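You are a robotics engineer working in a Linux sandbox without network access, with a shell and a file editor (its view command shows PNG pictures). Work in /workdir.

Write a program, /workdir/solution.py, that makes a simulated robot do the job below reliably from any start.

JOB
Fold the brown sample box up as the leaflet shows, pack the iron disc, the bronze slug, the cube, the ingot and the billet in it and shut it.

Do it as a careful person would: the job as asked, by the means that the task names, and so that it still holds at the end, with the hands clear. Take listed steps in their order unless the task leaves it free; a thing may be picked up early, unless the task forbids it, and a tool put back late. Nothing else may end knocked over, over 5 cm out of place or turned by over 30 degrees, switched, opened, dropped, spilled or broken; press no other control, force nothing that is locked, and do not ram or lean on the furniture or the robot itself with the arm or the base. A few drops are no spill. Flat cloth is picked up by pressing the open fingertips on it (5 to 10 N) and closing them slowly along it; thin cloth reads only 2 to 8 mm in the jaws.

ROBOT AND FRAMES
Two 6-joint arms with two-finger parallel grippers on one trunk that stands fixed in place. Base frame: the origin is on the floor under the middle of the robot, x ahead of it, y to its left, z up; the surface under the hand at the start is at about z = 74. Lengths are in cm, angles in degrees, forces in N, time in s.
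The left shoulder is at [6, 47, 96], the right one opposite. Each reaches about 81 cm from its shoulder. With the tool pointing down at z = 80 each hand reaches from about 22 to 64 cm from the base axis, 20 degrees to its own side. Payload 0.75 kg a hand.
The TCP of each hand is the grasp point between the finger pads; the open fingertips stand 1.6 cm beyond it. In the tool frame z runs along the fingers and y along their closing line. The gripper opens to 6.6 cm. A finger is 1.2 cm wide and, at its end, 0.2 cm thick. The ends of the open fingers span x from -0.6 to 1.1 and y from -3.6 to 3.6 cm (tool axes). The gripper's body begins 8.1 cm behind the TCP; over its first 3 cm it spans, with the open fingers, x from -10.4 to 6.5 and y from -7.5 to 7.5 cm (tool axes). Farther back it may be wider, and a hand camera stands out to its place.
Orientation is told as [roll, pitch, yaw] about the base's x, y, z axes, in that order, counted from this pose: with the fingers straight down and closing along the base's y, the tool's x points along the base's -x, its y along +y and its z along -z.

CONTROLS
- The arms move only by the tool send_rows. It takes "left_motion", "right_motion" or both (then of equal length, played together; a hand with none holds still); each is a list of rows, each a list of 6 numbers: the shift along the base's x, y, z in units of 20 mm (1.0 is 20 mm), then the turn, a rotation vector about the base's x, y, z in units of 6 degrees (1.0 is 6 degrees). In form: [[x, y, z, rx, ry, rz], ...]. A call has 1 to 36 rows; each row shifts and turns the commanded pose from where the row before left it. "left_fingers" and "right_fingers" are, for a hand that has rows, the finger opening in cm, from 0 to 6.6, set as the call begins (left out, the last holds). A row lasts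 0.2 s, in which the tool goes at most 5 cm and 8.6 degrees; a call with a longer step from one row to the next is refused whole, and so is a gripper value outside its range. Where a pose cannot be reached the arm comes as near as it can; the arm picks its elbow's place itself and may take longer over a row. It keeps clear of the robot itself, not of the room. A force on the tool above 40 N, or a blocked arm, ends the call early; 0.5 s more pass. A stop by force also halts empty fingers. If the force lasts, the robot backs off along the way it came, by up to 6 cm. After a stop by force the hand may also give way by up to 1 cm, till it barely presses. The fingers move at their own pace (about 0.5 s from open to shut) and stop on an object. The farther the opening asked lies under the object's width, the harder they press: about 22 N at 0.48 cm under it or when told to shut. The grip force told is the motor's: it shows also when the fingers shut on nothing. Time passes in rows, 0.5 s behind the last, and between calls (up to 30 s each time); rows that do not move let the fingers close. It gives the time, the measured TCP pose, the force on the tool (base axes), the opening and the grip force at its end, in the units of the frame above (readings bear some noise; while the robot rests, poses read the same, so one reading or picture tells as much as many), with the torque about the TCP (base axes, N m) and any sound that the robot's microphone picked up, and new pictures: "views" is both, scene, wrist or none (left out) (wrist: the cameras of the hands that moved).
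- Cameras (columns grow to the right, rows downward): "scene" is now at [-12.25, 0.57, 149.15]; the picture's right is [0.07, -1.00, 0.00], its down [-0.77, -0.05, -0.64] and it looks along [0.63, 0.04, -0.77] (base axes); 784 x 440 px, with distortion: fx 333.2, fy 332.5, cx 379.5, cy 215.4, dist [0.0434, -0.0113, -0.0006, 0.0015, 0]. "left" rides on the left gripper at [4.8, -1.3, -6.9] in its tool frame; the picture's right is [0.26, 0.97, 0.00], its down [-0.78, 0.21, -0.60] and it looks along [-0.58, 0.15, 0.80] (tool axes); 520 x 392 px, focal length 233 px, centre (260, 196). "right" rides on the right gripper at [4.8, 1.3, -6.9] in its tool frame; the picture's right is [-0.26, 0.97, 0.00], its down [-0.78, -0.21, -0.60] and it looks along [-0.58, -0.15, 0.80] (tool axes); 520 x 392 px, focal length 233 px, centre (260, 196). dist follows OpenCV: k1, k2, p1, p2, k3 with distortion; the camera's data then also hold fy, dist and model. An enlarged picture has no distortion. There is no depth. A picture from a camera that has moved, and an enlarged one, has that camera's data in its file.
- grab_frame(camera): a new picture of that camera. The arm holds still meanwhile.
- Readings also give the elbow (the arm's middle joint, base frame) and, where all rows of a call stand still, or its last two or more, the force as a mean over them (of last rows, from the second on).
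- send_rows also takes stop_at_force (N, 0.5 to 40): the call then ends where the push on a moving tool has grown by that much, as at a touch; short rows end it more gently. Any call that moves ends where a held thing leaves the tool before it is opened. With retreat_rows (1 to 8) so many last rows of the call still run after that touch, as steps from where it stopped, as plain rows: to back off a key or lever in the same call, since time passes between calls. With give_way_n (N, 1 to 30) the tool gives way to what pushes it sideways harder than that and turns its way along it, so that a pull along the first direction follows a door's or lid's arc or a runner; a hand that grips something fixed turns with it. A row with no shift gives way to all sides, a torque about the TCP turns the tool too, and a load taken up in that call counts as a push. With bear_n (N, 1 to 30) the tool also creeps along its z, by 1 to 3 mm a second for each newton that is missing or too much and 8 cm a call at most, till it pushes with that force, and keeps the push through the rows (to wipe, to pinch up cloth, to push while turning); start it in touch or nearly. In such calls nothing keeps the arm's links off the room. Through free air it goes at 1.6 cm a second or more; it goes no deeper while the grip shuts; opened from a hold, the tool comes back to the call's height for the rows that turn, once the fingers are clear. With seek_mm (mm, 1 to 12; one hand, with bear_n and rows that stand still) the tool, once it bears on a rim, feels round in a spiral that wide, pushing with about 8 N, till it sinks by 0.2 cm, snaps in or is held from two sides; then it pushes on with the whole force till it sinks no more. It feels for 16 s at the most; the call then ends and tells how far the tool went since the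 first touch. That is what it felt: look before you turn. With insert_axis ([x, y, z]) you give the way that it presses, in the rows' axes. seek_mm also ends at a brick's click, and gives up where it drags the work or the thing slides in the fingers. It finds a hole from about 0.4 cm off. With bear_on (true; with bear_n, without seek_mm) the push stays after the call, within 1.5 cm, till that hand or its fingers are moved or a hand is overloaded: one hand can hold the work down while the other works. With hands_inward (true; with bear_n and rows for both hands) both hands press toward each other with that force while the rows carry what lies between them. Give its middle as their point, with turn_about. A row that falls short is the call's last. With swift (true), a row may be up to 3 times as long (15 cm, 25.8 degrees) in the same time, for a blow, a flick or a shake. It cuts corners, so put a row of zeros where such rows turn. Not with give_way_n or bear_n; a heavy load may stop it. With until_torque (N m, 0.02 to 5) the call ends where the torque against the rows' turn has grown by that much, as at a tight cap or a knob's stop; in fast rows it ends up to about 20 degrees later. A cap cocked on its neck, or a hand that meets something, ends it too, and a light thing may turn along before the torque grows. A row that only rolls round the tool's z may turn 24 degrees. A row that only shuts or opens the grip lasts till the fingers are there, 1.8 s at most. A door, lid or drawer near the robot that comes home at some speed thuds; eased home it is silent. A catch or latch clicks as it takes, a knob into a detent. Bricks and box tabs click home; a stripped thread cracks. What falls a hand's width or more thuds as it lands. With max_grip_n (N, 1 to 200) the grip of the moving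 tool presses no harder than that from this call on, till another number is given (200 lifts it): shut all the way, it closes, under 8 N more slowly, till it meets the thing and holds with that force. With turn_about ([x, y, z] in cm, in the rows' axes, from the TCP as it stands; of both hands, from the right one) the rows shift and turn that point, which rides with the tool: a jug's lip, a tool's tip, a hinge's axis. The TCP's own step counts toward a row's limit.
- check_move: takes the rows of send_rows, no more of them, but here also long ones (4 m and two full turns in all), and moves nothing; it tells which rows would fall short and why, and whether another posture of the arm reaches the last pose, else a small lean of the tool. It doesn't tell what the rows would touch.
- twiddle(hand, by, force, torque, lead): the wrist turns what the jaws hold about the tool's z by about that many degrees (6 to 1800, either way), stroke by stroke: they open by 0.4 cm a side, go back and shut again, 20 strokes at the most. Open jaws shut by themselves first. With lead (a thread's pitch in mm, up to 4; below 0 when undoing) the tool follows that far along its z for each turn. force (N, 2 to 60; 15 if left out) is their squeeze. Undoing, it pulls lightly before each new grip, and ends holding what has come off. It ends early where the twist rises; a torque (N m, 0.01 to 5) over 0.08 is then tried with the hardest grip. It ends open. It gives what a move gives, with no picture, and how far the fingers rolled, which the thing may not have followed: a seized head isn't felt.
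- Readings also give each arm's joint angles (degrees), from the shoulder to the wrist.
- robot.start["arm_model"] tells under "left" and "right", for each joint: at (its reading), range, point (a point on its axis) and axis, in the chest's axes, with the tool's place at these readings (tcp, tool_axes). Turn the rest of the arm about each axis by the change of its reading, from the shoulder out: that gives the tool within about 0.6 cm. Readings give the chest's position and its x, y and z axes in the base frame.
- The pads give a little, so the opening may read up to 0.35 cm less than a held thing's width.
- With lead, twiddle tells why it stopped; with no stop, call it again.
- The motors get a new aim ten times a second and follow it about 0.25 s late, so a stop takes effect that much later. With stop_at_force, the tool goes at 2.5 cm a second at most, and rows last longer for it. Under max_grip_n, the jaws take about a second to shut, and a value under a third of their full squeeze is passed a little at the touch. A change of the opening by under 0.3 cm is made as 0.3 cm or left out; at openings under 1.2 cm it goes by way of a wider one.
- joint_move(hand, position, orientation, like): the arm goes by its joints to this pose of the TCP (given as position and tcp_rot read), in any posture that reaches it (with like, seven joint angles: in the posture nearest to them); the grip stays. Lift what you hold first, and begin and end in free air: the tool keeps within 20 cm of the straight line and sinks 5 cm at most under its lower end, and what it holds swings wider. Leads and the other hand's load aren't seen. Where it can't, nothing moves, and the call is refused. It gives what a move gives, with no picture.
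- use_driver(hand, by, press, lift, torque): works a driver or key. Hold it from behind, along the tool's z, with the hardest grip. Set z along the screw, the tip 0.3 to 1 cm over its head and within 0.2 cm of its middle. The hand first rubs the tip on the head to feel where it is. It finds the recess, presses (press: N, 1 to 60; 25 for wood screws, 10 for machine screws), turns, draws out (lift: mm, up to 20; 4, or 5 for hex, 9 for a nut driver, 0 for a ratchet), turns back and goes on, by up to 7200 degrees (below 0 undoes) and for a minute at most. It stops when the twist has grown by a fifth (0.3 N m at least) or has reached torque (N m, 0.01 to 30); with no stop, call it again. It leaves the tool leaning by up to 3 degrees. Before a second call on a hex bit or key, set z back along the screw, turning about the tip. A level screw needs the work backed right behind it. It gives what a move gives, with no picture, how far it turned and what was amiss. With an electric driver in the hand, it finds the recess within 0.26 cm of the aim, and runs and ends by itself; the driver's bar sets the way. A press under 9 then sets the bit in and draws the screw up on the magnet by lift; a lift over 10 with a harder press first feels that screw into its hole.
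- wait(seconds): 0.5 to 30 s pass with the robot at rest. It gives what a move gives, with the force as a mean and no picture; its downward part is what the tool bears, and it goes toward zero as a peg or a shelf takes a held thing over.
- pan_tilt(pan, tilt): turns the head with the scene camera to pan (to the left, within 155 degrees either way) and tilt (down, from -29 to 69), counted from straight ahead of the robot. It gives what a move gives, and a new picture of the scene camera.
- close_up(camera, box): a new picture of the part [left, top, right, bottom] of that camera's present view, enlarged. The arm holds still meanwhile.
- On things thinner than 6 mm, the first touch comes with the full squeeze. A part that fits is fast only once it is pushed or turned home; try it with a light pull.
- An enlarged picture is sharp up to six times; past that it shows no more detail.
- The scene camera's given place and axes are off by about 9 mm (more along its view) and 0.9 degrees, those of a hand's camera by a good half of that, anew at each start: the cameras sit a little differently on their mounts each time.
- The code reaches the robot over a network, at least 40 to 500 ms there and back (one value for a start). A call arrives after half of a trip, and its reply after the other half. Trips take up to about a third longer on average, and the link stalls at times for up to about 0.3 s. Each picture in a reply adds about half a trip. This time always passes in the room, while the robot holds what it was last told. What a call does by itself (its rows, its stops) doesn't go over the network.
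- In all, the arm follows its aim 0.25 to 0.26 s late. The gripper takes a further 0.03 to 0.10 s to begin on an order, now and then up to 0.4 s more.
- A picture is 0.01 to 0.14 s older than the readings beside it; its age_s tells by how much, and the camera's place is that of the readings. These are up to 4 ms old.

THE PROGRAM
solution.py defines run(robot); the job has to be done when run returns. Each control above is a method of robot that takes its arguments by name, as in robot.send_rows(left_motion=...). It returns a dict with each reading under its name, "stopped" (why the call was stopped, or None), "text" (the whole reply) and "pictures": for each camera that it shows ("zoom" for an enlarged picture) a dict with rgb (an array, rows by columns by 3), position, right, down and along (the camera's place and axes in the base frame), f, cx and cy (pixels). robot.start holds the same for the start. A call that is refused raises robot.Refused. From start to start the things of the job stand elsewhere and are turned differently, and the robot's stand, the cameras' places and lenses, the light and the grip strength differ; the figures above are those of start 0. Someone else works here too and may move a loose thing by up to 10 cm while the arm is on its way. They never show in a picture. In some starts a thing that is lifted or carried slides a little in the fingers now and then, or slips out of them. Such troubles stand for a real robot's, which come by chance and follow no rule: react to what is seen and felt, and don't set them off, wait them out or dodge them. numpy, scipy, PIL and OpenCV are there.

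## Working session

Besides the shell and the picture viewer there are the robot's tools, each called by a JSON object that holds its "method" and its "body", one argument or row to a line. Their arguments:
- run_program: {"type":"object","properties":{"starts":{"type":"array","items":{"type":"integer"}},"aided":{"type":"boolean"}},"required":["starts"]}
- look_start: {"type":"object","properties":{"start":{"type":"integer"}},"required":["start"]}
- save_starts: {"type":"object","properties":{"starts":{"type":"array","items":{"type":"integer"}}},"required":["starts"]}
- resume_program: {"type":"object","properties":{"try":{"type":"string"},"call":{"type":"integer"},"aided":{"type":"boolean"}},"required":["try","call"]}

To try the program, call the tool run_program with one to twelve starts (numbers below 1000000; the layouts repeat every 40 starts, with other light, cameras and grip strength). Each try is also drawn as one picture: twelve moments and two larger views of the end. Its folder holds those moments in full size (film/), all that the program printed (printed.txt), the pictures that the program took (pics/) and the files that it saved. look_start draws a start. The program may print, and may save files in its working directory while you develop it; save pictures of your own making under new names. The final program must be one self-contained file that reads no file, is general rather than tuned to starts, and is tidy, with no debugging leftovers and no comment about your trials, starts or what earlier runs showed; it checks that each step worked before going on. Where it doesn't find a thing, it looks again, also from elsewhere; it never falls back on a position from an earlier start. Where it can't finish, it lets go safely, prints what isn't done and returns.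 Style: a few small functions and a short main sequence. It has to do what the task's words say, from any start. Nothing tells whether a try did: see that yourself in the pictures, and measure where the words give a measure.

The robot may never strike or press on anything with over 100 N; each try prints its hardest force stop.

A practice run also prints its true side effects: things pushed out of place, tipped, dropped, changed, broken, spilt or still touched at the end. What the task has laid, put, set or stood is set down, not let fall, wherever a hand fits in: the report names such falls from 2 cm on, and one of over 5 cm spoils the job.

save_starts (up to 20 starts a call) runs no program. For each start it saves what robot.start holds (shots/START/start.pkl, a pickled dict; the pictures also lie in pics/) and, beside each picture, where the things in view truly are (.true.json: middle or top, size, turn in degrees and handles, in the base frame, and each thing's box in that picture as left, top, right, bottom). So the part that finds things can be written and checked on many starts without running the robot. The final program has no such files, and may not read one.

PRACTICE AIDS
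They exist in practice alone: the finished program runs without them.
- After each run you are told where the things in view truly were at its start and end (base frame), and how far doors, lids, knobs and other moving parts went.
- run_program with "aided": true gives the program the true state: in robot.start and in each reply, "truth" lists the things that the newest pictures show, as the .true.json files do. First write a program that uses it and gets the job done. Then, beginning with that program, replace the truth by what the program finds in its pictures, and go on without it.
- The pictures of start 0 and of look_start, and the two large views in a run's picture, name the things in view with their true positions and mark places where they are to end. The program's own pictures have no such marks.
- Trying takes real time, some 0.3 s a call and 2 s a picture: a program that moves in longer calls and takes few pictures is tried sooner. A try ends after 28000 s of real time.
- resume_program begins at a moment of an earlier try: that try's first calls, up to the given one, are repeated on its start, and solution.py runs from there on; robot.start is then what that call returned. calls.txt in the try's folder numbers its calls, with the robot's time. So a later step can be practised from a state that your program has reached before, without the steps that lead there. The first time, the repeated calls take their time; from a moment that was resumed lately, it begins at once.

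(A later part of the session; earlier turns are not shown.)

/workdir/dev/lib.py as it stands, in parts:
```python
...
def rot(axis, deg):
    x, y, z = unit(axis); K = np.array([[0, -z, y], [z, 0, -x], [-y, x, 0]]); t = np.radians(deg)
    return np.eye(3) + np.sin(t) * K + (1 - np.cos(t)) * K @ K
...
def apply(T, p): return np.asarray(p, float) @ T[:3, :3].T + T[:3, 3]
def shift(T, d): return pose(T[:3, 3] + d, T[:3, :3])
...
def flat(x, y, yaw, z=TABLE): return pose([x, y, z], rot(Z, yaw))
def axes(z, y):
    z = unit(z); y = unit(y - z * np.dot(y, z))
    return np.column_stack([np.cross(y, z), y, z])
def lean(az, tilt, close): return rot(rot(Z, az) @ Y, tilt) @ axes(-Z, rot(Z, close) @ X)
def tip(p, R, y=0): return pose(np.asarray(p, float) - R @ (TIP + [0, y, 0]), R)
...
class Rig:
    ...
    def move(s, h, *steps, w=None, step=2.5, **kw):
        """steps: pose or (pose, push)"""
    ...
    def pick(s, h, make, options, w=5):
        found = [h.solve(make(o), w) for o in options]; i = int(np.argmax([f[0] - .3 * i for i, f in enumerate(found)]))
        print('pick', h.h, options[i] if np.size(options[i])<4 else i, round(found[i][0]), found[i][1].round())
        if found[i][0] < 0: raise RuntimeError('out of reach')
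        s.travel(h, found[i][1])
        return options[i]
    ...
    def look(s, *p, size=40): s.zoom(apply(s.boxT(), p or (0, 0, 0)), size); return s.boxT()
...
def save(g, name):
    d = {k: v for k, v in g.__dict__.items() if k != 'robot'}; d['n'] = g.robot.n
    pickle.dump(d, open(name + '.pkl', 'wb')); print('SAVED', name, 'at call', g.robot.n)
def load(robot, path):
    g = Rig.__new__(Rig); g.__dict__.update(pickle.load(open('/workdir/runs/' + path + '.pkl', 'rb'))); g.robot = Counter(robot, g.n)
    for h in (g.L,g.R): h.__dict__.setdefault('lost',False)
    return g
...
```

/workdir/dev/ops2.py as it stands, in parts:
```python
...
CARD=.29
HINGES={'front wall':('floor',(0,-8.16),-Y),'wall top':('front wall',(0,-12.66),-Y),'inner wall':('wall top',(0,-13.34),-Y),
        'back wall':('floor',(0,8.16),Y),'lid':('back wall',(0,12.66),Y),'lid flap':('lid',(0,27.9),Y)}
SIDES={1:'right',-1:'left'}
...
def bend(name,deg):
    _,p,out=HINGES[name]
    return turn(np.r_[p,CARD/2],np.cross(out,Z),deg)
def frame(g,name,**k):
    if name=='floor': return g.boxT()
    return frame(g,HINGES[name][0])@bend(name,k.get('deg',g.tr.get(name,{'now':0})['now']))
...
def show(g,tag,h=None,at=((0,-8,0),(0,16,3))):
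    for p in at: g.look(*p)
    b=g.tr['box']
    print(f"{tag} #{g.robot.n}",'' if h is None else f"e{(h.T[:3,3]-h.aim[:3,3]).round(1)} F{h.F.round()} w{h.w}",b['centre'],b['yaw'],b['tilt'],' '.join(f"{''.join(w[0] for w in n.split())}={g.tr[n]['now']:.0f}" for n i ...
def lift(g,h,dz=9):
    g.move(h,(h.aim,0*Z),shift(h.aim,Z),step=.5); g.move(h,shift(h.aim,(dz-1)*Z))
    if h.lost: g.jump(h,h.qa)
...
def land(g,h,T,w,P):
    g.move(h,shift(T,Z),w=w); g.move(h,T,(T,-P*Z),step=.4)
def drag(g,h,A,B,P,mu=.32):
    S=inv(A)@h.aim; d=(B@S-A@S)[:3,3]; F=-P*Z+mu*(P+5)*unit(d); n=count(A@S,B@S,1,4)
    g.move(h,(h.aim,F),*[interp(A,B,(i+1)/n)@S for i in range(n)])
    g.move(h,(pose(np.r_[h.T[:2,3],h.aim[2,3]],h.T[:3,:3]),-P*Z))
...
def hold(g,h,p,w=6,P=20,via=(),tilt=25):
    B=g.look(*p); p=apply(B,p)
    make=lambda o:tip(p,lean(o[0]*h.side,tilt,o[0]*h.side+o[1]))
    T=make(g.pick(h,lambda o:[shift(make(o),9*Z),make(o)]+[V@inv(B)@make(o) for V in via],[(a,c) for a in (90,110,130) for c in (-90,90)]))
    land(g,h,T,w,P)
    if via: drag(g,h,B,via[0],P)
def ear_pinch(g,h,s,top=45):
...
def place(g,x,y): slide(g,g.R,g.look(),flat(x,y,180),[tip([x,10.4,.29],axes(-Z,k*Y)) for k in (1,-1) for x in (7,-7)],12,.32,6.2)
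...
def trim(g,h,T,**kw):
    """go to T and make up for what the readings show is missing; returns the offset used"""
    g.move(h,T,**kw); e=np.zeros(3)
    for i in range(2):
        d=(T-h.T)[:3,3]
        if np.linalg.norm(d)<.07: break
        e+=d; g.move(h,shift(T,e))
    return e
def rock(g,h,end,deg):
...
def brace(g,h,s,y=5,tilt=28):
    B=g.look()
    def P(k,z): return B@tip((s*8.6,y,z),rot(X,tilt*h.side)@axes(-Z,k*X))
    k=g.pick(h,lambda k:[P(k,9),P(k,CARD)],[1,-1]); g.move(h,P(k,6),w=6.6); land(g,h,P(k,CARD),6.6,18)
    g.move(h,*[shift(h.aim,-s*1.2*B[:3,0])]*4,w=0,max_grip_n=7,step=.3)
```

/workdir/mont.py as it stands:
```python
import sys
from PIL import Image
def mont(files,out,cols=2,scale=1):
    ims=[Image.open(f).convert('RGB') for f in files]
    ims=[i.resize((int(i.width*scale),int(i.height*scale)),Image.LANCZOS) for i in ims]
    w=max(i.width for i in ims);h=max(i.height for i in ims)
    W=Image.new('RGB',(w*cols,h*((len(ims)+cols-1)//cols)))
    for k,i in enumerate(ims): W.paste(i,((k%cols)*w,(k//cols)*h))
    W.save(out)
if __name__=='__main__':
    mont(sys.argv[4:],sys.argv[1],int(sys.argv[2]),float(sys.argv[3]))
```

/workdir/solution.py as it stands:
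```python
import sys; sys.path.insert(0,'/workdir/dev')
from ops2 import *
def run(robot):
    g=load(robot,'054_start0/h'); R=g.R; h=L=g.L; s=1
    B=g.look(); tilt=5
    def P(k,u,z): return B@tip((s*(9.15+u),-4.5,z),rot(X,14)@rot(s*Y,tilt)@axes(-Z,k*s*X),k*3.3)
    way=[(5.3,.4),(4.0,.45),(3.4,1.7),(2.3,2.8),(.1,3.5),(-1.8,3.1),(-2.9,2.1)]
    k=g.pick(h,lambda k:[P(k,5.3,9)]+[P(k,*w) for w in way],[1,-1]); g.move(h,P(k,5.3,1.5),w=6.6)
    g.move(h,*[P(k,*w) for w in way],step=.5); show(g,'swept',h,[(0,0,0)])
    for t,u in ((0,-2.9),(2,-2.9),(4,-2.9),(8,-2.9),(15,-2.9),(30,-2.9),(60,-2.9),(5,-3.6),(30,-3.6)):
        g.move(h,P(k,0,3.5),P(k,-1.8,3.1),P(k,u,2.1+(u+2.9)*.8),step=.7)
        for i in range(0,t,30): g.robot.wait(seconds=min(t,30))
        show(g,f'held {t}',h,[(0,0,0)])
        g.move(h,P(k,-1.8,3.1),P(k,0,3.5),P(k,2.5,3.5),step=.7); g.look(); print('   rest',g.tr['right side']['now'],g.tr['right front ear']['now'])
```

View /workdir/start0/pics/000_scene.png

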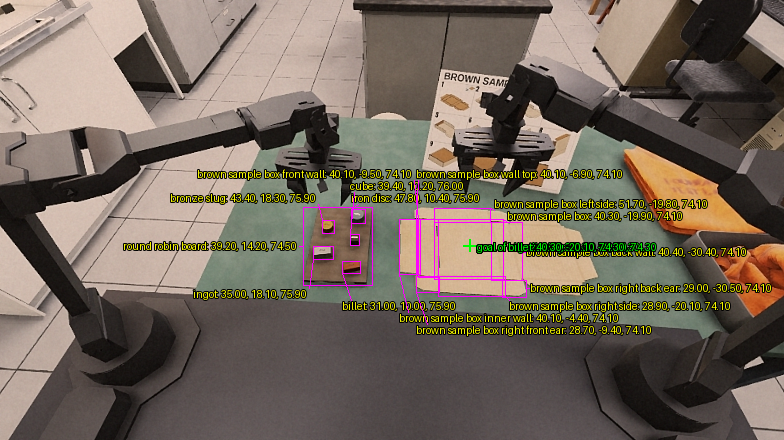

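```bash
cd /workdir; cat runs/060_start0/printed.txt | cut -c1-170 | head -40; echo; cat runs/058_start0/printed.txt | cut -c1-170| head -30; echo; cat runs/057_start0/printed.txt | cut -c1-170| head -30; echo; cat runs/054_start0/printed.txt | cut -c1-170| head -50
```

```text
pick left 1 4 [ -60.   35.   81.   -3.   49. -150.]
swept #80 e[-0.7 -0.3  0.2] F[-10.  10.   7.] w6.61 [43.8, -5.2, 74.1] -179.0 0 rs=136 rfe=-3 rbe=-3 ls=18
held 0 #82 e[-0.7 -0.2  0.2] F[-10.   9.   6.] w6.61 [43.8, -5.2, 74.1] -179.0 0 rs=137 rfe=-4 rbe=-4 ls=18
   rest 74.2 -0.8
held 2 #87 e[-0.6 -0.2  0.2] F[-11.   9.   7.] w6.61 [43.8, -5.3, 74.1] -179.0 0 rs=138 rfe=-8 rbe=-8 ls=18
   rest 80.1 -0.8
held 4 #92 e[-0.6 -0.3  0.2] F[-11.  10.   7.] w6.61 [43.8, -5.3, 74.1] -179.0 0 rs=139 rfe=-9 rbe=-9 ls=18
   rest 82.2 -0.7
held 8 #97 e[-0.6 -0.3  0.2] F[-10.  10.   6.] w6.61 [43.8, -5.3, 74.1] -179.0 0 rs=139 rfe=-9 rbe=-9 ls=18
   rest 82.4 -0.8
held 15 #102 e[-0.6 -0.3  0.2] F[-11.  10.   7.] w6.61 [43.9, -5.4, 74.1] -179.0 0 rs=140 rfe=-11 rbe=-11 ls=18
   rest 83.1 -0.8
held 30 #107 e[-0.6 -0.3  0.2] F[-11.   9.   7.] w6.61 [43.9, -5.4, 74.1] -179.0 0 rs=140 rfe=-12 rbe=-12 ls=18
   rest 83.5 -0.7
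held 60 #113 e[-0.6 -0.3  0.2] F[-10.  10.   7.] w6.61 [43.9, -5.5, 74.1] -179.0 0 rs=140 rfe=-13 rbe=-13 ls=18
   rest 83.8 -0.6
held 5 #118 e[-1.  -0.6  0.5] F[-14.  12.  13.] w6.61 [44.0, -5.5, 74.1] -179.0 0 rs=145 rfe=-24 rbe=-24 ls=18
   rest 85.9 -9.5
held 30 #123 e[-0.9 -0.6  0.5] F[-13.  11.  10.] w6.61 [44.1, -5.6, 74.1] -179.0 0 rs=147 rfe=-29 rbe=-29 ls=18
   rest 87.7 -14.2

pick right 1 12 [ 46.  19. 113.  37.  32. -72.]
brace #175 e[-0.1 -0.1  0.2] F[ 1.  4. 18.] w3.91 [40.9, -5.2, 74.1] 179.0 0 fw=17 rs=86 rfe=76 rbe=-3 ls=62 lfe=72
SAVED h at call 175
pick left 1 11 [-32.  28. 102. -40.  41.  -3.]
(10.6, 1.4, 30) #180 e[-0.2  0.4 -0.3] F[-2.  4.  2.] w0.0 [41.0, -5.2, 74.1] 179.0 0 fw=17 rs=88 rfe=76 rbe=-3 ls=62 lfe=72
(9, 1.5, 30) #182 e[ 0.2  0.  -0. ] F[-4.  3.  2.] w0.0 [41.0, -5.2, 74.1] 179.0 0 fw=17 rs=88 rfe=76 rbe=-3 ls=62 lfe=72
(7.9, 3.6, 30) #184 e[ 0.2  0.3 -0.2] F[-0.  3. -4.] w0.0 [41.0, -5.2, 74.1] 179.0 0 fw=27 wt=3 iw=3 rs=86 rfe=78 rbe=-3 ls=62 lfe=72
(6, 5.8, 30) #186 e[ 0.2  0.3 -0. ] F[-2.  5. -1.] w0.0 [41.0, -5.2, 74.1] 179.0 0 fw=41 wt=8 iw=6 rs=87 rfe=84 rbe=-3 ls=62 lfe=72
(3.2, 7.2, 25) #188 e[0.3 0.2 0.1] F[-5.  7.  3.] w0.0 [41.0, -5.2, 74.1] 179.0 0 fw=59 wt=11 iw=10 rs=88 rfe=86 rbe=-3 ls=62 lfe=73
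(0.3, 7.2, 15) #190 e[0.2 0.2 0. ] F[-5.  7.  2.] w0.0 [41.0, -5.2, 74.1] 179.0 0 fw=82 wt=8 iw=7 rs=88 rfe=89 rbe=-3 ls=62 lfe=86
(-1.4, 6.6, 5) #192 e[0.4 0.5 0.1] F[-7. 12.  4.] w0.0 [41.0, -5.2, 74.1] 179.0 0 fw=91 wt=14 iw=10 rs=88 rfe=105 rbe=-3 ls=62 lfe=97
(-1.4, 6, 3.2) #194 e[0.5 0.6 0.3] F[-6. 12.  5.] w3.08 [41.0, -5.2, 74.1] 179.0 0 fw=92 wt=44 iw=14 rs=88 rfe=112 rbe=-3 ls=65 lfe=112
(-1.4, 4.6, 3.2) #196 e[0.5 0.1 0.8] F[ 2.  1. 10.] w3.15 [41.0, -5.2, 74.1] 179.0 0 fw=91 wt=62 iw=12 rs=88 rfe=108 rbe=-3 ls=73 lfe=124
(-1.4, 3.2, 3.2) #198 e[ 0.5 -0.1  1.3] F[-1.  4. 14.] w3.12 [41.0, -5.2, 74.1] 179.0 0 fw=91 wt=80 iw=11 rs=88 rfe=109 rbe=-3 ls=89 lfe=134
(-1.4, 1.6, 3.2) #200 e[ 0.6 -0.2  2.8] F[-3.  8. 32.] w2.96 [41.1, -5.3, 74.1] 179.0 0 fw=91 wt=82 iw=12 rs=89 rfe=109 rbe=-3 ls=92 lfe=135
(-0.9, 1.6, 2) #202 e[ 0.6 -0.5  2.9] F[-3.  4.  9.] w2.36 [41.1, -5.3, 74.1] 179.0 0 fw=91 wt=84 iw=8 rs=90 rfe=103 rbe=-3 ls=91 lfe=131
(-0.4, 1.6, 0) #204 e[ 1.  -0.4  3. ] F[ 4. -3. 15.] w0.0 [41.1, -5.4, 74.1] 178.0 0 fw=91 wt=84 rs=90 rfe=97 rbe=-3 ls=85 lfe=116
free #209  [41.2, -5.4, 74.1] 178.0 0 fw=52 wt=47 rs=90 rfe=87 rbe=-3 ls=82 lfe=76
SAVED rolled at call 209

pick left (90, -90) 20 [-40.  35.  88. -42.  42.  78.]
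pick right (-1, 32) 14 [ 44.  20. 114.  47.  31.  97.]
clamp #142 e[-0.1  0.1 -0.1] F[-2. -3.  6.] w0.19 [42.2, -6.2, 74.1] 179.0 0 rs=89 rfe=77 rbe=-3 ls=62 lfe=72
rocked #145 e[-0.  -0.3  0. ] F[ -6. -11.   3.] w0.19 [42.3, -4.0, 79.8] 179.0 44 fw=44 rs=89 rfe=86 rbe=-3 ls=62 lfe=72
free #154  [42.4, -5.9, 74.2] 180.0 0 fw=17 rs=73 rfe=77 rbe=-3 ls=62 lfe=72
pick right (90, -90) 20 [ 32.  28. 101.  47.  42. -91.]
hold #162 e[-0.1 -0.   0.3] F[-0.  2. 23.] w5.97 [39.2, -4.9, 74.1] 180.0 0 fw=17 rs=73 rfe=77 rbe=-3 ls=62 lfe=72
SAVED h at call 162
pick left 1 15 [-34.  25. 107. -42.  38.  -2.]
(10.6, 1.4, 30) #167 e[-0.2  0.2 -0.2] F[-3.  2.  2.] w0.0 [39.2, -5.0, 74.1] 180.0 0 fw=17 rs=73 rfe=77 rbe=-3 ls=62 lfe=72
(9, 1.5, 30) #169 e[ 0.  -0.1 -0. ] F[-3.  3.  2.] w0.0 [39.2, -5.0, 74.1] 180.0 0 fw=17 rs=73 rfe=76 rbe=-3 ls=62 lfe=72
(7.9, 3.6, 30) #171 e[ 0.1  0.2 -0.2] F[-0.  4. -2.] w0.0 [39.2, -5.0, 74.1] 180.0 0 fw=27 wt=2 iw=2 rs=73 rfe=76 rbe=-3 ls=62 lfe=72
(6, 5.8, 30) #173 e[ 0.1  0.2 -0. ] F[ 0.  2. -2.] w0.0 [39.2, -5.0, 74.1] 180.0 0 fw=42 wt=7 iw=6 rs=73 rfe=76 rbe=-3 ls=62 lfe=72
(3.2, 7.2, 25) #175 e[0.2 0.2 0.1] F[-4.  7.  3.] w0.0 [39.2, -5.0, 74.1] 180.0 0 fw=59 wt=10 iw=9 rs=72 rfe=77 rbe=-3 ls=62 lfe=72
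(0.3, 7.2, 15) #177 e[0.2 0.2 0.1] F[-3.  6.  2.] w0.0 [39.2, -5.0, 74.1] 180.0 0 fw=81 wt=9 iw=8 rs=70 rfe=86 rbe=-3 ls=62 lfe=85
(-1.4, 6.6, 5) #179 e[0.2 0.3 0. ] F[-5.  9.  2.] w0.0 [39.2, -5.0, 74.1] 180.0 0 fw=97 wt=7 iw=6 rs=70 rfe=109 rbe=-3 ls=62 lfe=104
(-1.4, 6, 3.2) #181 e[0.2 0.1 0.4] F[-5.  9.  5.] w3.12 [39.2, -5.0, 74.1] 180.0 0 fw=107 wt=14 iw=10 rs=66 rfe=148 rbe=-3 ls=62 lfe=136
(-1.4, 4.6, 3.2) #183 e[ 0.3 -0.1  0.9] F[-0.  0. 11.] w3.19 [39.2, -5.0, 74.1] 180.0 0 fw=110 wt=27 iw=11 rs=62 rfe=151 rbe=-3 ls=62 lfe=144
(-1.4, 3.2, 3.2) #185 e[ 0.3 -0.6  1.3] F[ 2. -2. 12.] w3.27 [39.2, -5.0, 74.1] 180.0 0 fw=112 wt=54 iw=10 rs=62 rfe=152 rbe=-3 ls=58 lfe=152
(-1.4, 1.6, 3.2) #187 e[ 0.  -0.6  0.7] F[ 2. -4.  7.] w3.27 [39.2, -5.0, 74.1] 180.0 0 fw=112 wt=110 iw=8 rs=62 rfe=171 rbe=-3 ls=56 lfe=170
Traceback (most recent call last):
  File "solution.py", line 7, in run
    roll_over(g,L); show(g,'free'); save(g,'rolled')
    ~~~~~~~~~^^^^^
  File "/workdir/dev/ops2.py", line 92, in roll_over
    g.move(h,P(k,u,z,0),P(k,u,z,0),w=w,step=.5); show(g,str((u,z,w)),h,[(0,-8,0)])

pick right -1 9 [ 28.  49.  56.   4.  82. -62.]
seat 3.95 0.04
grip 3.84 22.5
top #36 e[0.  0.1 0. ] F[3. 0. 7.] w3.84 [38.8, -11.2, 74.2] 179.0 0 ls=43 lbe=-3
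free #43  [38.0, -11.6, 74.2] 180.0 0 ls=19
pick right 1 20 [  33.   30.   90.    0.   60. -147.]
pick right 1 2 [ 49.  12. 120.  -9.  42. -35.]
seat 3.95 0.02
grip 3.84 22.4
top #60 e[-0.  -0.1 -0. ] F[-6. -4. 10.] w3.84 [44.4, -12.0, 74.2] -179.0 0 rs=43 rbe=-3 ls=19
free #67  [45.2, -11.9, 74.2] -180.0 0 rs=19 ls=19
pick right (90, -90) 19 [ 30.  29.  93.  29.  48. -79.]
hold #75 e[-0.   0.   0.2] F[ 3.  0. 26.] w6.04 [43.8, -5.2, 74.1] -179.0 0 rs=19 ls=18
SAVED h at call 75
pick left 1 4 [ -60.   35.   81.   -3.   49. -150.]
swept #80 e[-1.  -0.5  0.5] F[-15.  12.  11.] w6.61 [43.8, -5.3, 74.1] -179.0 0 rs=142 rfe=-14 rbe=-14 ls=18
free #83  [43.8, -5.3, 74.1] -179.0 0 rs=73 rfe=-3 rbe=-3 ls=18
pick left -1 0 [ -45.   62.   30.  -10.   78. -134.]
swept #91 e[1.1 0.2 1. ] F[ 7. -2.  3.] w6.61 [36.7, -5.0, 74.1] -179.0 0 rs=72 rfe=-3 rbe=-3 ls=135
free #94  [36.6, -5.0, 74.1] -179.0 0 rs=72 rfe=-3 rbe=-3 ls=70
SAVED sides at call 94
pick left (120, 26, 90) 10 [-40.  37.  82. -14.  37. -31.]
ear24 #99 e[0.3 0.2 0.3] F[ 6. -1.  0.] w0.0 [36.6, -5.0, 74.1] -179.0 0 rs=72 rfe=-3 rbe=-3 ls=86 lfe=18
ear69 #101 e[ 0.1  0.2 -0.2] F[-1.  2. -3.] w0.0 [36.6, -5.0, 74.1] -179.0 0 rs=72 rfe=-3 rbe=-3 ls=84 lfe=61
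ear114 #103 e[-0.1  0.2 -0.1] F[-4.  5.  2.] w0.0 [36.6, -5.0, 74.1] -179.0 0 rs=72 rfe=-3 rbe=-3 ls=73 lfe=107
ear150 #105 e[-0.2  0.  -0.1] F[-4.  5.  2.] w0.0 [36.6, -5.0, 74.1] -179.0 0 rs=72 rfe=-3 rbe=-3 ls=63 lfe=142
free #108  [36.6, -5.0, 74.1] -179.0 0 rs=72 rfe=-3 rbe=-3 ls=62 lfe=72
pick left (120, 10, 90) 1 [-60.  25. 100.   0.  45. -60.]
ear24 #116 e[-0.2 -0.1 -0.1] F[-3.  4.  2.] w0.0 [39.9, -5.1, 74.1] 179.0 0 rs=86 rfe=21 rbe=-3 ls=62 lfe=72
ear69 #118 e[-0.1  0.1 -0.1] F[-4.  5.  0.] w0.0 [39.9, -5.1, 74.1] 179.0 0 rs=85 rfe=62 rbe=-3 ls=62 lfe=72
ear114 #120 e[-0.   0.1 -0. ] F[-4.  6.  2.] w0.0 [39.9, -5.1, 74.1] 179.0 0 rs=84 rfe=113 rbe=-3 ls=62 lfe=72
ear150 #122 e[ 0.   0.1 -0. ] F[-3.  6.  1.] w0.0 [39.9, -5.1, 74.1] 179.0 0 rs=73 rfe=148 rbe=-3 ls=62 lfe=72
free #125  [39.9, -5.1, 74.1] 179.0 0 rs=68 rfe=77 rbe=-3 ls=62 lfe=72
SAVED ears at call 125
```

```bash
cd /workdir; ls runs/058_start0 runs/058_start0/pics | head -40; grep -l "leaflet" runs/*/solution.py | head
```

```text
runs/058_start0:
calls.txt
film
film.png
h.pkl
pics
printed.txt
rolled.pkl
solution.py

runs/058_start0/pics:
197_zoom.json
197_zoom.png
198_zoom.json
198_zoom.png
204_zoom.json
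204_zoom.png
210_zoom.json
210_zoom.png
211_zoom.json
211_zoom.png
212_zoom.json
212_zoom.png
217_zoom.json
217_zoom.png
219_zoom.json
219_zoom.png
221_zoom.json
221_zoom.png
223_zoom.json
223_zoom.png
225_zoom.json
225_zoom.png
227_zoom.json
227_zoom.png
230_zoom.json
230_zoom.png
232_zoom.json
232_zoom.png
234_zoom.json
```

```bash
cd /workdir; cat >> dev/ops2.py <<'E'
def sweep(g,h,s,y=-4.5,low=1.7):
    B=g.look(); tilt=5 if s>0 else 0
    def P(k,u,z): return B@tip((s*(9.15+u),y,z),rot(X,14*h.side)@rot(s*Y,tilt)@axes(-Z,k*s*X),k*3.3)
    way=[(5.3,.4),(4.0,.45),(3.4,1.7),(2.3,2.8),(.1,3.5),(-1.8,3.1),(-2.7,2.3)]
    k=g.pick(h,lambda k:[P(k,5.3,9)]+[P(k,*w) for w in way],[1,-1]); g.move(h,P(k,5.3,1.5),w=6.6)
    g.move(h,*[P(k,*w) for w in way],step=.5); trim(g,h,P(k,-3.0,low)); g.robot.wait(seconds=4); show(g,'swept',h,[(0,0,0)])
    g.move(h,P(k,-2,3.5),P(k,1.5,4.5),P(k,1.5,9),step=1)
def fold_ear(g,h,s,end,top=150):
    name=SIDES[s]+(' front ear' if end<0 else ' back ear'); g.look(0,8*end,0); S=frame(g,HINGES[name][0])
    def P(o,a,r=4.0,u=2.2):
        p=apply(S@bend(name,a),(s*(9.15+u),end*(7.82+r),-.5))
        return tip(p,lean(o[0]*h.side,o[1],o[2]))
    angs=np.r_[-39:top+1:9]
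    o=g.pick(h,lambda o:[shift(P(o,angs[0]),6*Z)]+[P(o,a) for a in angs],[(120,t,c) for t in (10,18,26) for c in (90,-90)],w=0)
    g.move(h,P(o,angs[0]),w=0,step=1.5)
    g.move(h,*[P(o,a) for a in angs]); g.robot.wait(seconds=4); show(g,f'ear',h,[(0,8*end,0)])
    g.move(h,P(o,top-25),P(o,top-50),shift(P(o,top-70),7*Z),step=1.5)
E
cat > solution.py <<'E'
import sys; sys.path.insert(0,'/workdir/dev')
from ops2 import *
def run(robot):
    g=load(robot,'054_start0/h'); R=g.R; L=g.L
    sweep(g,L,1); show(g,'free')
    drag(g,R,g.look(),flat(36,-5,180),20); sweep(g,L,-1); show(g,'free'); save(g,'sides')
    fold_ear(g,L,-1,-1); show(g,'free')
    drag(g,R,g.look(),flat(41,-5,180),20)
    fold_ear(g,L,1,-1); show(g,'free'); save(g,'ears')
E
```

```text
(no output)
```

{"method": "resume_program", "body": {
  "try": "054_start0",
  "call": 75,
  "aided": true
}}

```text
start 0: the program ran to its end; ended at 195 s after 48 calls; force stops 0; side effects: samples tray was pushed out of place; sample box is still touched; picture: runs/061_start0/film.png
truly, at the start (base frame, cm): brown sample box middle [40.3, -19.9, 74.1], turned -179.0 degrees; iron disc middle [47.8, 10.4, 75.9], turned -101.0 degrees; brown sample box inside top [40.3, -20.1, 74.3], turned -179.0 degrees; bronze slug middle [43.4, 18.3, 75.9], turned -94.0 degrees; cube middle [39.4, 10.2, 76.0], turned -87.0 degrees; ingot middle [35.0, 18.1, 75.9], turned -80.0 degrees; billet middle [31.0, 10.0, 75.9], turned -73.0 degrees; round robin board middle [39.2, 14.2, 74.5], turned -89.0 degrees; brown sample box inner wall middle [40.1, -4.4, 74.1], turned to 0.0 degrees (shut 90.0, open 0.0); brown sample box right side middle [28.9, -20.1, 74.1], turned to 0.0 degrees (shut 90.0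, open 0.0); brown sample box right front ear middle [28.7, -9.4, 74.1], turned to -0.0 degrees (shut 90.0, open 0.0); brown sample box wall top middle [40.1, -6.9, 74.1], turned to -0.0 degrees (shut 90.0, open 0.0); brown sample box front wall middle [40.1, -9.5, 74.1], turned to -0.0 degrees (shut 90.0, open 0.0); brown sample box right back ear middle [29.0, -30.5, 74.1], turned to 0.0 degrees (shut 90.0, open 0.0); brown sample box back wall middle [40.4, -30.4, 74.1], turned to -0.0 degrees (shut 90.0, open 0.0); brown sample box left side middle [51.7, -19.8, 74.1], turned to 0.0 degrees (shut 90.0, open 0.0)
truly, at the end (base frame, cm): brown sample box middle [42.7, -6.3, 74.1], turned 170.0 degrees; iron disc middle [49.9, 23.7, 75.9], turned -97.0 degrees; brown sample box inside top [42.7, -6.5, 74.3], turned 170.0 degrees; bronze slug middle [45.0, 31.3, 75.9], turned -90.0 degrees; cube middle [41.6, 22.9, 76.0], turned -82.0 degrees; ingot middle [36.5, 31.4, 75.9], turned -76.0 degrees; billet middle [33.2, 22.1, 75.9], turned -68.0 degrees; brown sample box back wall middle [41.0, -16.6, 74.2], turned to 0.1 degrees (shut 90.0, open 0.0); brown sample box right front ear middle [35.5, 5.7, 76.4], turned to 1.9 degrees (shut 90.0, open 0.0); brown sample box right side middle [33.6, -4.8, 76.4], turned to 87.5 degrees (shut 90.0, open 0.0); brown sample box right back ear middle [31.1, -14.7, 76.4], turned to -19.2 degrees (shut 90.0, open 0.0); brown sample box left side middle [52.5, -8.0, 76.3], turned to 71.3 degrees (shut 90.0, open 0.0); brown sample box left back ear middle [50.7, -18.2, 76.3], turned to -0.9 degrees (shut 90.0, open 0.0); brown sample box front wall middle [44.5, 3.9, 74.2], turned to 0.2 degrees (shut 90.0, open 0.0); brown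 sample box wall top middle [45.0, 6.5, 74.2], turned to 0.8 degrees (shut 90.0, open 0.0); brown sample box left front ear middle [51.2, 0.3, 77.2], turned to 86.6 degrees (shut 90.0, open 0.0)
truly, parts that move: brown sample box inner wall turns from 90 (shut) to 0 (open) degrees: 0 at the start, 0 to 1.4 on the way, 1.4 at the end; brown sample box right side turns from 90 (shut) to 0 (open) degrees: 0 at the start, -0.3 to 150.1 on the way, 87.5 at the end; brown sample box right front ear turns from 90 (shut) to 0 (open) degrees: -0 at the start, -42.2 to 22.6 on the way, 1.9 at the end; brown sample box wall top turns from 90 (shut) to 0 (open) degrees: -0 at the start, -0 to 1.5 on the way, 0.8 at the end; brown sample box front wall turns from 90 (shut) to 0 (open) degrees: -0 at the start, -2.5 to 0.4 on the way, 0.2 at the end; brown sample box right back ear turns from 90 (shut) to 0 (open) degrees: 0 at the start, -42.2 to 0.1 on the way, -19.2 at the end; brown sample box back wall turns from 90 (shut) to 0 (open) degrees: -0 at the start, -0.7 to 0.5 on the way, 0.1 at the end; brown sample box left side turns from 90 (shut) to 0 (open) degrees: 0 at the start, -0.1 to 139 on the way, 71.3 at the end
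pick left 1 4 [ -60.   35.   81.   -3.   49. -150.]
swept #84 e[-1.5 -1.4  0.9] F[-8. -1. 15.] w6.61 [43.9, -5.3, 74.1] -179.0 0 rs=150 rfe=-42 rbe=-42 ls=18
free #87  [43.9, -5.3, 74.1] -179.0 0 rs=88 rfe=-19 rbe=-19 ls=18
pick left -1 1 [ -45.   61.   31.  -10.   78. -134.]
swept #99 e[1.9 0.2 1.6] F[14. -6.  2.] w6.61 [36.3, -4.9, 74.1] -179.0 0 rs=87 rfe=-19 rbe=-19 ls=139 lfe=-10 lbe=-10
free #102  [36.3, -4.9, 74.1] -179.0 0 rs=87 rfe=-19 rbe=-19 ls=67
SAVED sides at call 102
pick left (120, 26, 90) 12 [-41.  41.  77. -14.  38. -31.]
ear #108 e[-0.2  0.1 -0.2] F[-4.  6.  1.] w0.0 [36.3, -4.9, 74.1] -179.0 0 rs=87 rfe=-19 rbe=-19 ls=71 lfe=150
free #111  [36.3, -4.9, 74.1] -179.0 0 rs=87 rfe=-19 rbe=-19 ls=71 lfe=87
pick left (120, 10, 90) 1 [-61.  27.  97.   0.  46. -61.]
ear #120 e[-0.1  0.2 -0.2] F[-5.  7.  2.] w0.0 [42.9, -6.5, 74.2] 171.0 1 fw=-2 rs=100 rfe=21 rbe=-19 ls=71 lfe=87
free #123  [42.8, -6.3, 74.1] 170.0 0 rs=88 rfe=2 rbe=-19 ls=71 lfe=87
SAVED ears at call 123
```

```bash
cd /workdir; ls runs/061_start0/pics/*.png | tail -22; sed -n 88,102p runs/061_start0/calls.txt | cut -c1-150
```

```text
runs/061_start0/pics/095_zoom.png
runs/061_start0/pics/096_zoom.png
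runs/061_start0/pics/107_zoom.png
runs/061_start0/pics/109_zoom.png
runs/061_start0/pics/110_zoom.png
runs/061_start0/pics/111_zoom.png
runs/061_start0/pics/115_zoom.png
runs/061_start0/pics/124_zoom.png
runs/061_start0/pics/127_zoom.png
runs/061_start0/pics/128_zoom.png
runs/061_start0/pics/129_zoom.png
runs/061_start0/pics/135_zoom.png
runs/061_start0/pics/137_zoom.png
runs/061_start0/pics/138_zoom.png
runs/061_start0/pics/139_zoom.png
runs/061_start0/pics/143_zoom.png
runs/061_start0/pics/149_zoom.png
runs/061_start0/pics/151_zoom.png
runs/061_start0/pics/152_zoom.png
88 134.0 s close_up
89 136.9 s send_rows
90 138.0 s send_rows
91 138.1 s close_up
92 139.9 s joint_move
93 141.4 s send_rows
94 147.1 s send_rows
95 147.9 s send_rows
96 148.8 s send_rows
97 149.7 s send_rows
98 154.3 s wait
99 154.5 s close_up
100 157.8 s send_rows
101 158.0 s close_up
102 158.2 s close_up
```

```bash
cd /workdir; python3 mont.py pics/m.png 2 0.8 runs/061_start0/pics/107_zoom.png runs/061_start0/pics/124_zoom.png runs/061_start0/pics/127_zoom.png runs/061_start0/pics/149_zoom.png
```

```text
(no output)
```

View /workdir/pics/m.png

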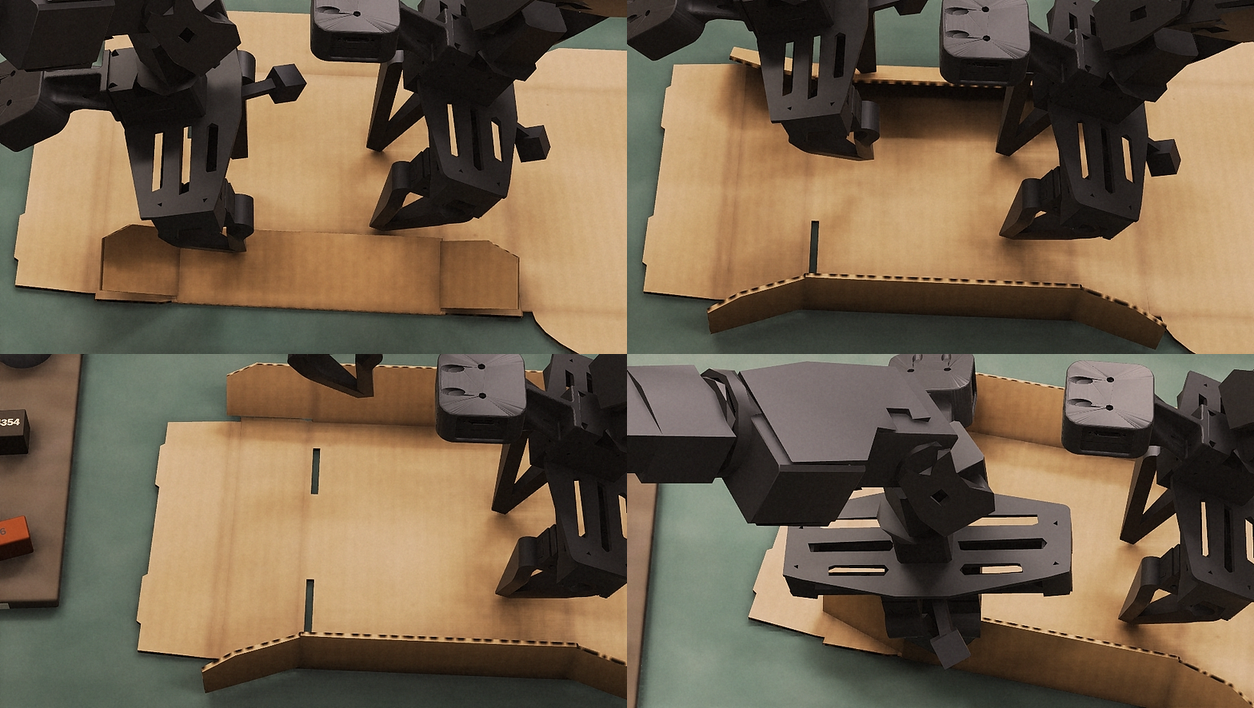

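```bash
cd /workdir; cat >> dev/ops2.py <<'E'
def sweep(g,h,s,low=1.7,test=False):
    B=g.look(); tilt=5 if s>0 else 0; y=-4.5*h.side
    def P(k,u,z): return B@tip((s*(9.15+u),y,z),rot(X,14*h.side)@rot(s*Y,tilt)@axes(-Z,k*s*X),k*3.3)
    way=[(5.3,.4),(4.0,.45),(3.4,1.7),(2.3,2.8),(.1,3.5),(-1.8,3.1),(-2.7,2.3)]
    k=g.pick(h,lambda k:[P(k,5.3,9)]+[P(k,*w) for w in way],[1,-1]); g.move(h,P(k,5.3,1.5),w=6.6)
    g.move(h,*[P(k,*w) for w in way],step=.5); trim(g,h,P(k,-3.0,low)); g.robot.wait(seconds=4); show(g,'swept',h,[(0,0,0)])
    g.move(h,*[P(k,*w) for w in way[::-1][:3]],P(k,2,3.5),step=.5); 
    if test: return lambda u,z:P(k,u,z)
    lift(g,h,7)
E
cat > solution.py <<'E'
import sys; sys.path.insert(0,'/workdir/dev')
from ops2 import *
def run(robot):
    g=load(robot,'035_start0/placed'); R=g.R; L=g.L
    place(g,39.5,-7); ear_pinch(g,R,-1); show(g,'free')
    hold(g,L,(0,-5,CARD)); save(g,'h')
    P=sweep(g,R,-1,test=True); show(g,'free',R,[(0,0,0)]); g.robot.wait(seconds=5); show(g,'free',R,[(0,0,0)])
    for u,t in ((-1,0),(-1,5),(-2,5)):
        g.move(R,P(u,3.5),step=.5); 
        if t: g.robot.wait(seconds=t)
        show(g,'push',R,[(0,0,0)]); g.move(R,P(2.5,3.5),step=.5); show(g,'free',R,[(0,0,0)])
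    for u,t in ((7.6,0),(8.6,0),(8.6,5)):
        g.move(R,P(u,3.5),step=.5); 
        if t: g.robot.wait(seconds=t)
        show(g,'back',R,[(0,0,0)]); g.move(R,P(2.5,3.5),step=.5); show(g,'free',R,[(0,0,0)])
    for u,t in ((-.3,0),(-1,0),(-1,5),(-2,5)):
        g.move(R,P(u,3.5),step=.5); 
        if t: g.robot.wait(seconds=t)
        show(g,'push',R,[(0,0,0)]); g.move(R,P(2.5,3.5),step=.5); show(g,'free',R,[(0,0,0)])
E
```

```text
(no output)
```

{"method": "resume_program", "body": {
  "try": "035_start0",
  "call": 27,
  "aided": true
}}

```text
start 0: the program ran to its end; ended at 198 s after 86 calls; force stops 0; side effects: samples tray was pushed out of place; sample box is still touched; picture: runs/062_start0/film.png
truly, at the start (base frame, cm): brown sample box middle [40.3, -19.9, 74.1], turned -179.0 degrees; iron disc middle [47.8, 10.4, 75.9], turned -101.0 degrees; brown sample box inside top [40.3, -20.1, 74.3], turned -179.0 degrees; bronze slug middle [43.4, 18.3, 75.9], turned -94.0 degrees; cube middle [39.4, 10.2, 76.0], turned -87.0 degrees; ingot middle [35.0, 18.1, 75.9], turned -80.0 degrees; billet middle [31.0, 10.0, 75.9], turned -73.0 degrees; round robin board middle [39.2, 14.2, 74.5], turned -89.0 degrees; brown sample box inner wall middle [40.1, -4.4, 74.1], turned to 0.0 degrees (shut 90.0, open 0.0); brown sample box right side middle [28.9, -20.1, 74.1], turned to 0.0 degrees (shut 90.0, open 0.0); brown sample box right front ear middle [28.7, -9.4, 74.1], turned to -0.0 degrees (shut 90.0, open 0.0); brown sample box wall top middle [40.1, -6.9, 74.1], turned to -0.0 degrees (shut 90.0, open 0.0); brown sample box front wall middle [40.1, -9.5, 74.1], turned to -0.0 degrees (shut 90.0, open 0.0); brown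 sample box right back ear middle [29.0, -30.5, 74.1], turned to 0.0 degrees (shut 90.0, open 0.0); brown sample box back wall middle [40.4, -30.4, 74.1], turned to -0.0 degrees (shut 90.0, open 0.0); brown sample box left side middle [51.7, -19.8, 74.1], turned to 0.0 degrees (shut 90.0, open 0.0)
truly, at the end (base frame, cm): brown sample box middle [37.1, -8.2, 74.1], turned -180.0 degrees; iron disc middle [49.9, 23.7, 75.9], turned -97.0 degrees; brown sample box inside top [37.1, -8.4, 74.3], turned -180.0 degrees; bronze slug middle [45.0, 31.3, 75.9], turned -90.0 degrees; cube middle [41.6, 22.9, 76.0], turned -82.0 degrees; ingot middle [36.5, 31.4, 75.9], turned -76.0 degrees; billet middle [33.2, 22.1, 75.9], turned -68.0 degrees; brown sample box front wall middle [37.1, 2.2, 74.2], turned to 0.0 degrees (shut 90.0, open 0.0); brown sample box left back ear middle [46.8, -18.5, 76.3], turned to -5.3 degrees (shut 90.0, open 0.0); brown sample box left side middle [46.5, -8.2, 76.4], turned to 83.3 degrees (shut 90.0, open 0.0); brown sample box wall top middle [37.1, 4.8, 74.2], turned to -0.0 degrees (shut 90.0, open 0.0); brown sample box inner wall middle [37.1, 7.3, 74.2], turned to -0.0 degrees (shut 90.0, open 0.0); brown sample box left front ear middle [46.7, 2.5, 76.4], turned to -4.7 degrees (shut 90.0, open 0.0); brown sample box back wall middle [37.2, -18.7, 74.1], turned to 0.0 degrees (shut 90.0, open 0.0); brown sample box right front ear middle [25.7, 2.4, 74.2], turned to 0.1 degrees (shut 90.0, open 0.0); brown sample box right side middle [25.7, -8.3, 74.2], turned to 0.1 degrees (shut 90.0, open 0.0)
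truly, parts that move: brown sample box inner wall turns from 90 (shut) to 0 (open) degrees: 0 at the start, 0 to 0 on the way, -0 at the end; brown sample box right side turns from 90 (shut) to 0 (open) degrees: 0 at the start, 0 to 0.1 on the way, 0.1 at the end; brown sample box right front ear turns from 90 (shut) to 0 (open) degrees: -0 at the start, -0 to 0.2 on the way, 0.1 at the end; brown sample box wall top turns from 90 (shut) to 0 (open) degrees: -0 at the start, -0 to -0 on the way, -0 at the end; brown sample box front wall turns from 90 (shut) to 0 (open) degrees: -0 at the start, -0 to 0.2 on the way, 0 at the end; brown sample box right back ear turns from 90 (shut) to 0 (open) degrees: 0 at the start, 0 to 0.1 on the way, 0.1 at the end; brown sample box back wall turns from 90 (shut) to 0 (open) degrees: -0 at the start, -0.6 to -0 on the way, 0 at the end; brown sample box left side turns from 90 (shut) to 0 (open) degrees: 0 at the start, 0 to 142.9 on the way, 83.3 at the end
3.95 0.03
grip 3.84 20.7
top #44 e[-0.   0.1  0. ] F[4. 3. 8.] w3.84 [38.4, -7.8, 74.2] -179.0 0 ls=43 lbe=-4
free #51  [37.4, -8.1, 74.2] -178.0 0 ls=19
pick left (90, 90) 18 [ -52.   40.   74.  -21.   47. -131.]
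SAVED h at call 55
pick right 1 20 [ 34.  41.  71.  13.  62. 116.]
swept #64 e[1.8 0.3 1.5] F[15.  6.  6.] w6.61 [37.2, -8.3, 74.1] -180.0 0 ls=143 lfe=-19 lbe=-19
free #66 e[-0.  -0.1 -0.1] F[-6. -4.  1.] w6.61 [37.1, -8.3, 74.1] -180.0 0 ls=83 lfe=-6 lbe=-6
free #68 e[-0.  -0.1 -0.1] F[-6. -4.  1.] w6.61 [37.1, -8.3, 74.1] -180.0 0 ls=83 lfe=-6 lbe=-6
push #70 e[ 0.1  0.  -0.1] F[ 6.  4. -2.] w6.61 [37.1, -8.3, 74.1] -180.0 0 ls=99 lfe=-6 lbe=-6
free #72 e[ 0.  -0.2 -0.2] F[-6. -4.  1.] w6.61 [37.1, -8.3, 74.1] -180.0 0 ls=83 lfe=-6 lbe=-6
push #75 e[ 0.2  0.  -0.1] F[ 7.  4. -2.] w6.61 [37.1, -8.2, 74.1] -180.0 0 ls=99 lfe=-6 lbe=-6
free #77 e[-0.  -0.2 -0.1] F[-4. -3.  1.] w6.61 [37.1, -8.2, 74.1] -180.0 0 ls=83 lfe=-6 lbe=-6
push #80 e[ 0.3 -0.1 -0. ] F[ 8.  4. -3.] w6.61 [37.1, -8.2, 74.1] -180.0 0 ls=114 lfe=-6 lbe=-6
free #82 e[-0.  -0.1 -0.2] F[-6. -5.  1.] w6.61 [37.1, -8.2, 74.1] -180.0 0 ls=83 lfe=-6 lbe=-6
back #84 e[-0.3 -0.2 -0.3] F[-8. -5.  1.] w6.61 [37.1, -8.2, 74.1] -180.0 0 ls=64 lfe=-6 lbe=-6
free #86 e[-0.1  0.  -0.3] F[ 6.  4. -2.] w6.61 [37.1, -8.2, 74.1] -180.0 0 ls=67 lfe=-6 lbe=-6
back #88 e[-0.3 -0.  -0.3] F[-9. -4.  2.] w6.61 [37.1, -8.2, 74.1] -180.0 0 ls=50 lfe=-5 lbe=-6
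free #90 e[-0.1 -0.1 -0.3] F[ 6.  4. -2.] w6.61 [37.1, -8.2, 74.1] -180.0 0 ls=67 lfe=-5 lbe=-6
back #93 e[-0.3 -0.  -0.4] F[-8. -5.  2.] w6.61 [37.1, -8.2, 74.1] -180.0 0 ls=49 lfe=-5 lbe=-5
free #95 e[-0.2 -0.1 -0.4] F[ 7.  5. -2.] w6.61 [37.1, -8.2, 74.1] -180.0 0 ls=67 lfe=-5 lbe=-5
push #97 e[ 0.  -0.1 -0.3] F[ 6.  4. -2.] w6.61 [37.1, -8.2, 74.1] -180.0 0 ls=90 lfe=-5 lbe=-5
free #99 e[-0.1 -0.1 -0.4] F[-4. -4.  1.] w6.61 [37.1, -8.2, 74.1] -180.0 0 ls=83 lfe=-5 lbe=-5
push #101 e[ 0.1 -0.1 -0.3] F[ 7.  5. -2.] w6.61 [37.1, -8.2, 74.1] -180.0 0 ls=101 lfe=-5 lbe=-5
free #103 e[-0.1 -0.2 -0.5] F[-5. -4.  1.] w6.61 [37.1, -8.2, 74.1] -180.0 0 ls=83 lfe=-5 lbe=-5
push #106 e[ 0.1 -0.1 -0.4] F[ 8.  4. -3.] w6.61 [37.1, -8.2, 74.1] -180.0 0 ls=102 lfe=-5 lbe=-5
free #108 e[-0.1 -0.2 -0.4] F[-5. -5.  1.] w6.61 [37.1, -8.2, 74.1] -180.0 0 ls=83 lfe=-5 lbe=-5
push #111 e[ 0.2 -0.2 -0.3] F[ 8.  4. -2.] w6.61 [37.1, -8.2, 74.1] -180.0 0 ls=116 lfe=-5 lbe=-5
free #113 e[-0.1 -0.2 -0.4] F[-5. -4.  1.] w6.61 [37.1, -8.2, 74.1] -180.0 0 ls=83 lfe=-5 lbe=-5
```

```bash
cd /workdir
cat >> dev/ops2.py <<'E'
def sweep(g,h,s):
    B=g.look(); tilt=5 if s>0 else 0; y=-4.5*h.side
    def P(k,u,z): return B@tip((s*(9.15+u),y,z),rot(X,14*h.side)@rot(s*Y,tilt)@axes(-Z,k*s*X),k*3.3)
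    way=[(5.3,.4),(4.0,.45),(3.4,1.7),(2.3,2.8),(.1,3.5),(-1.8,3.1),(-2.7,2.3)]
    k=g.pick(h,lambda k:[P(k,5.3,9)]+[P(k,*w) for w in way],[1,-1]); g.move(h,P(k,5.3,1.5),w=6.6)
    g.move(h,*[P(k,*w) for w in way],(P(k,-3.1,1.7),B[:3,:3]@[-5*s,0,-5]),step=.5); show(g,'swept',h,[(0,0,0)])
    g.move(h,*[(P(k,*w),0*Z) for w in way[::-1][:3]],P(k,2,3.5),step=.5); lift(g,h,7)
def fold_ear(g,h,s,end,top=128):
    name=SIDES[s]+(' front ear' if end<0 else ' back ear'); g.look(0,8*end,0); S=frame(g,HINGES[name][0])
    def P(o,a,r=4.2,u=2.4):
        p=apply(S@bend(name,a),(s*(9.15+u),end*(7.82+r),-.5))
        return tip(p,lean(o[0]*h.side,o[1],o[2]))
    angs=np.linspace(-30,top,19)
    o=g.pick(h,lambda o:[shift(P(o,angs[0]),6*Z)]+[P(o,a) for a in angs],[(120,t,c) for t in (26,18,10) for c in (90,-90)],w=0)
    g.move(h,P(o,angs[0]),w=0,step=1.5)
    for part in np.array_split(angs,3): g.move(h,*[P(o,a) for a in part]); show(g,f'ear{part[-1]:.0f}',h,[(0,8*end,0)])
    g.move(h,*[P(o,a) for a in np.linspace(top,55,8)],shift(P(o,55),7*Z),step=1.5)
E
cat > solution.py <<'E'
import sys; sys.path.insert(0,'/workdir/dev')
from ops2 import *
def run(robot):
    g=load(robot,'062_start0/h'); R=g.R; L=g.L
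    sweep(g,R,-1); show(g,'free')
    drag(g,L,g.look(),flat(44.7,-7,180),20); lift(g,L,3); ear_pinch(g,R,1); show(g,'free')
    land(g,L,shift(L.aim,-3*Z),6,20); drag(g,L,g.look(),flat(44,-7,180),20); sweep(g,R,1); show(g,'free')
    drag(g,L,g.look(),flat(37,-7,180),20); lift(g,L); hold(g,R,(0,4,CARD)); save(g,'sides')
    fold_ear(g,L,-1,-1); show(g,'free')
    drag(g,R,g.look(),flat(42,-7,180),20)
    fold_ear(g,L,1,-1); show(g,'free'); lift(g,R); save(g,'ears')
    rock(g,R,-1,45); show(g,'free'); brace(g,R,1); show(g,'brace',R); save(g,'brace')
E
```

```text
(no output)
```

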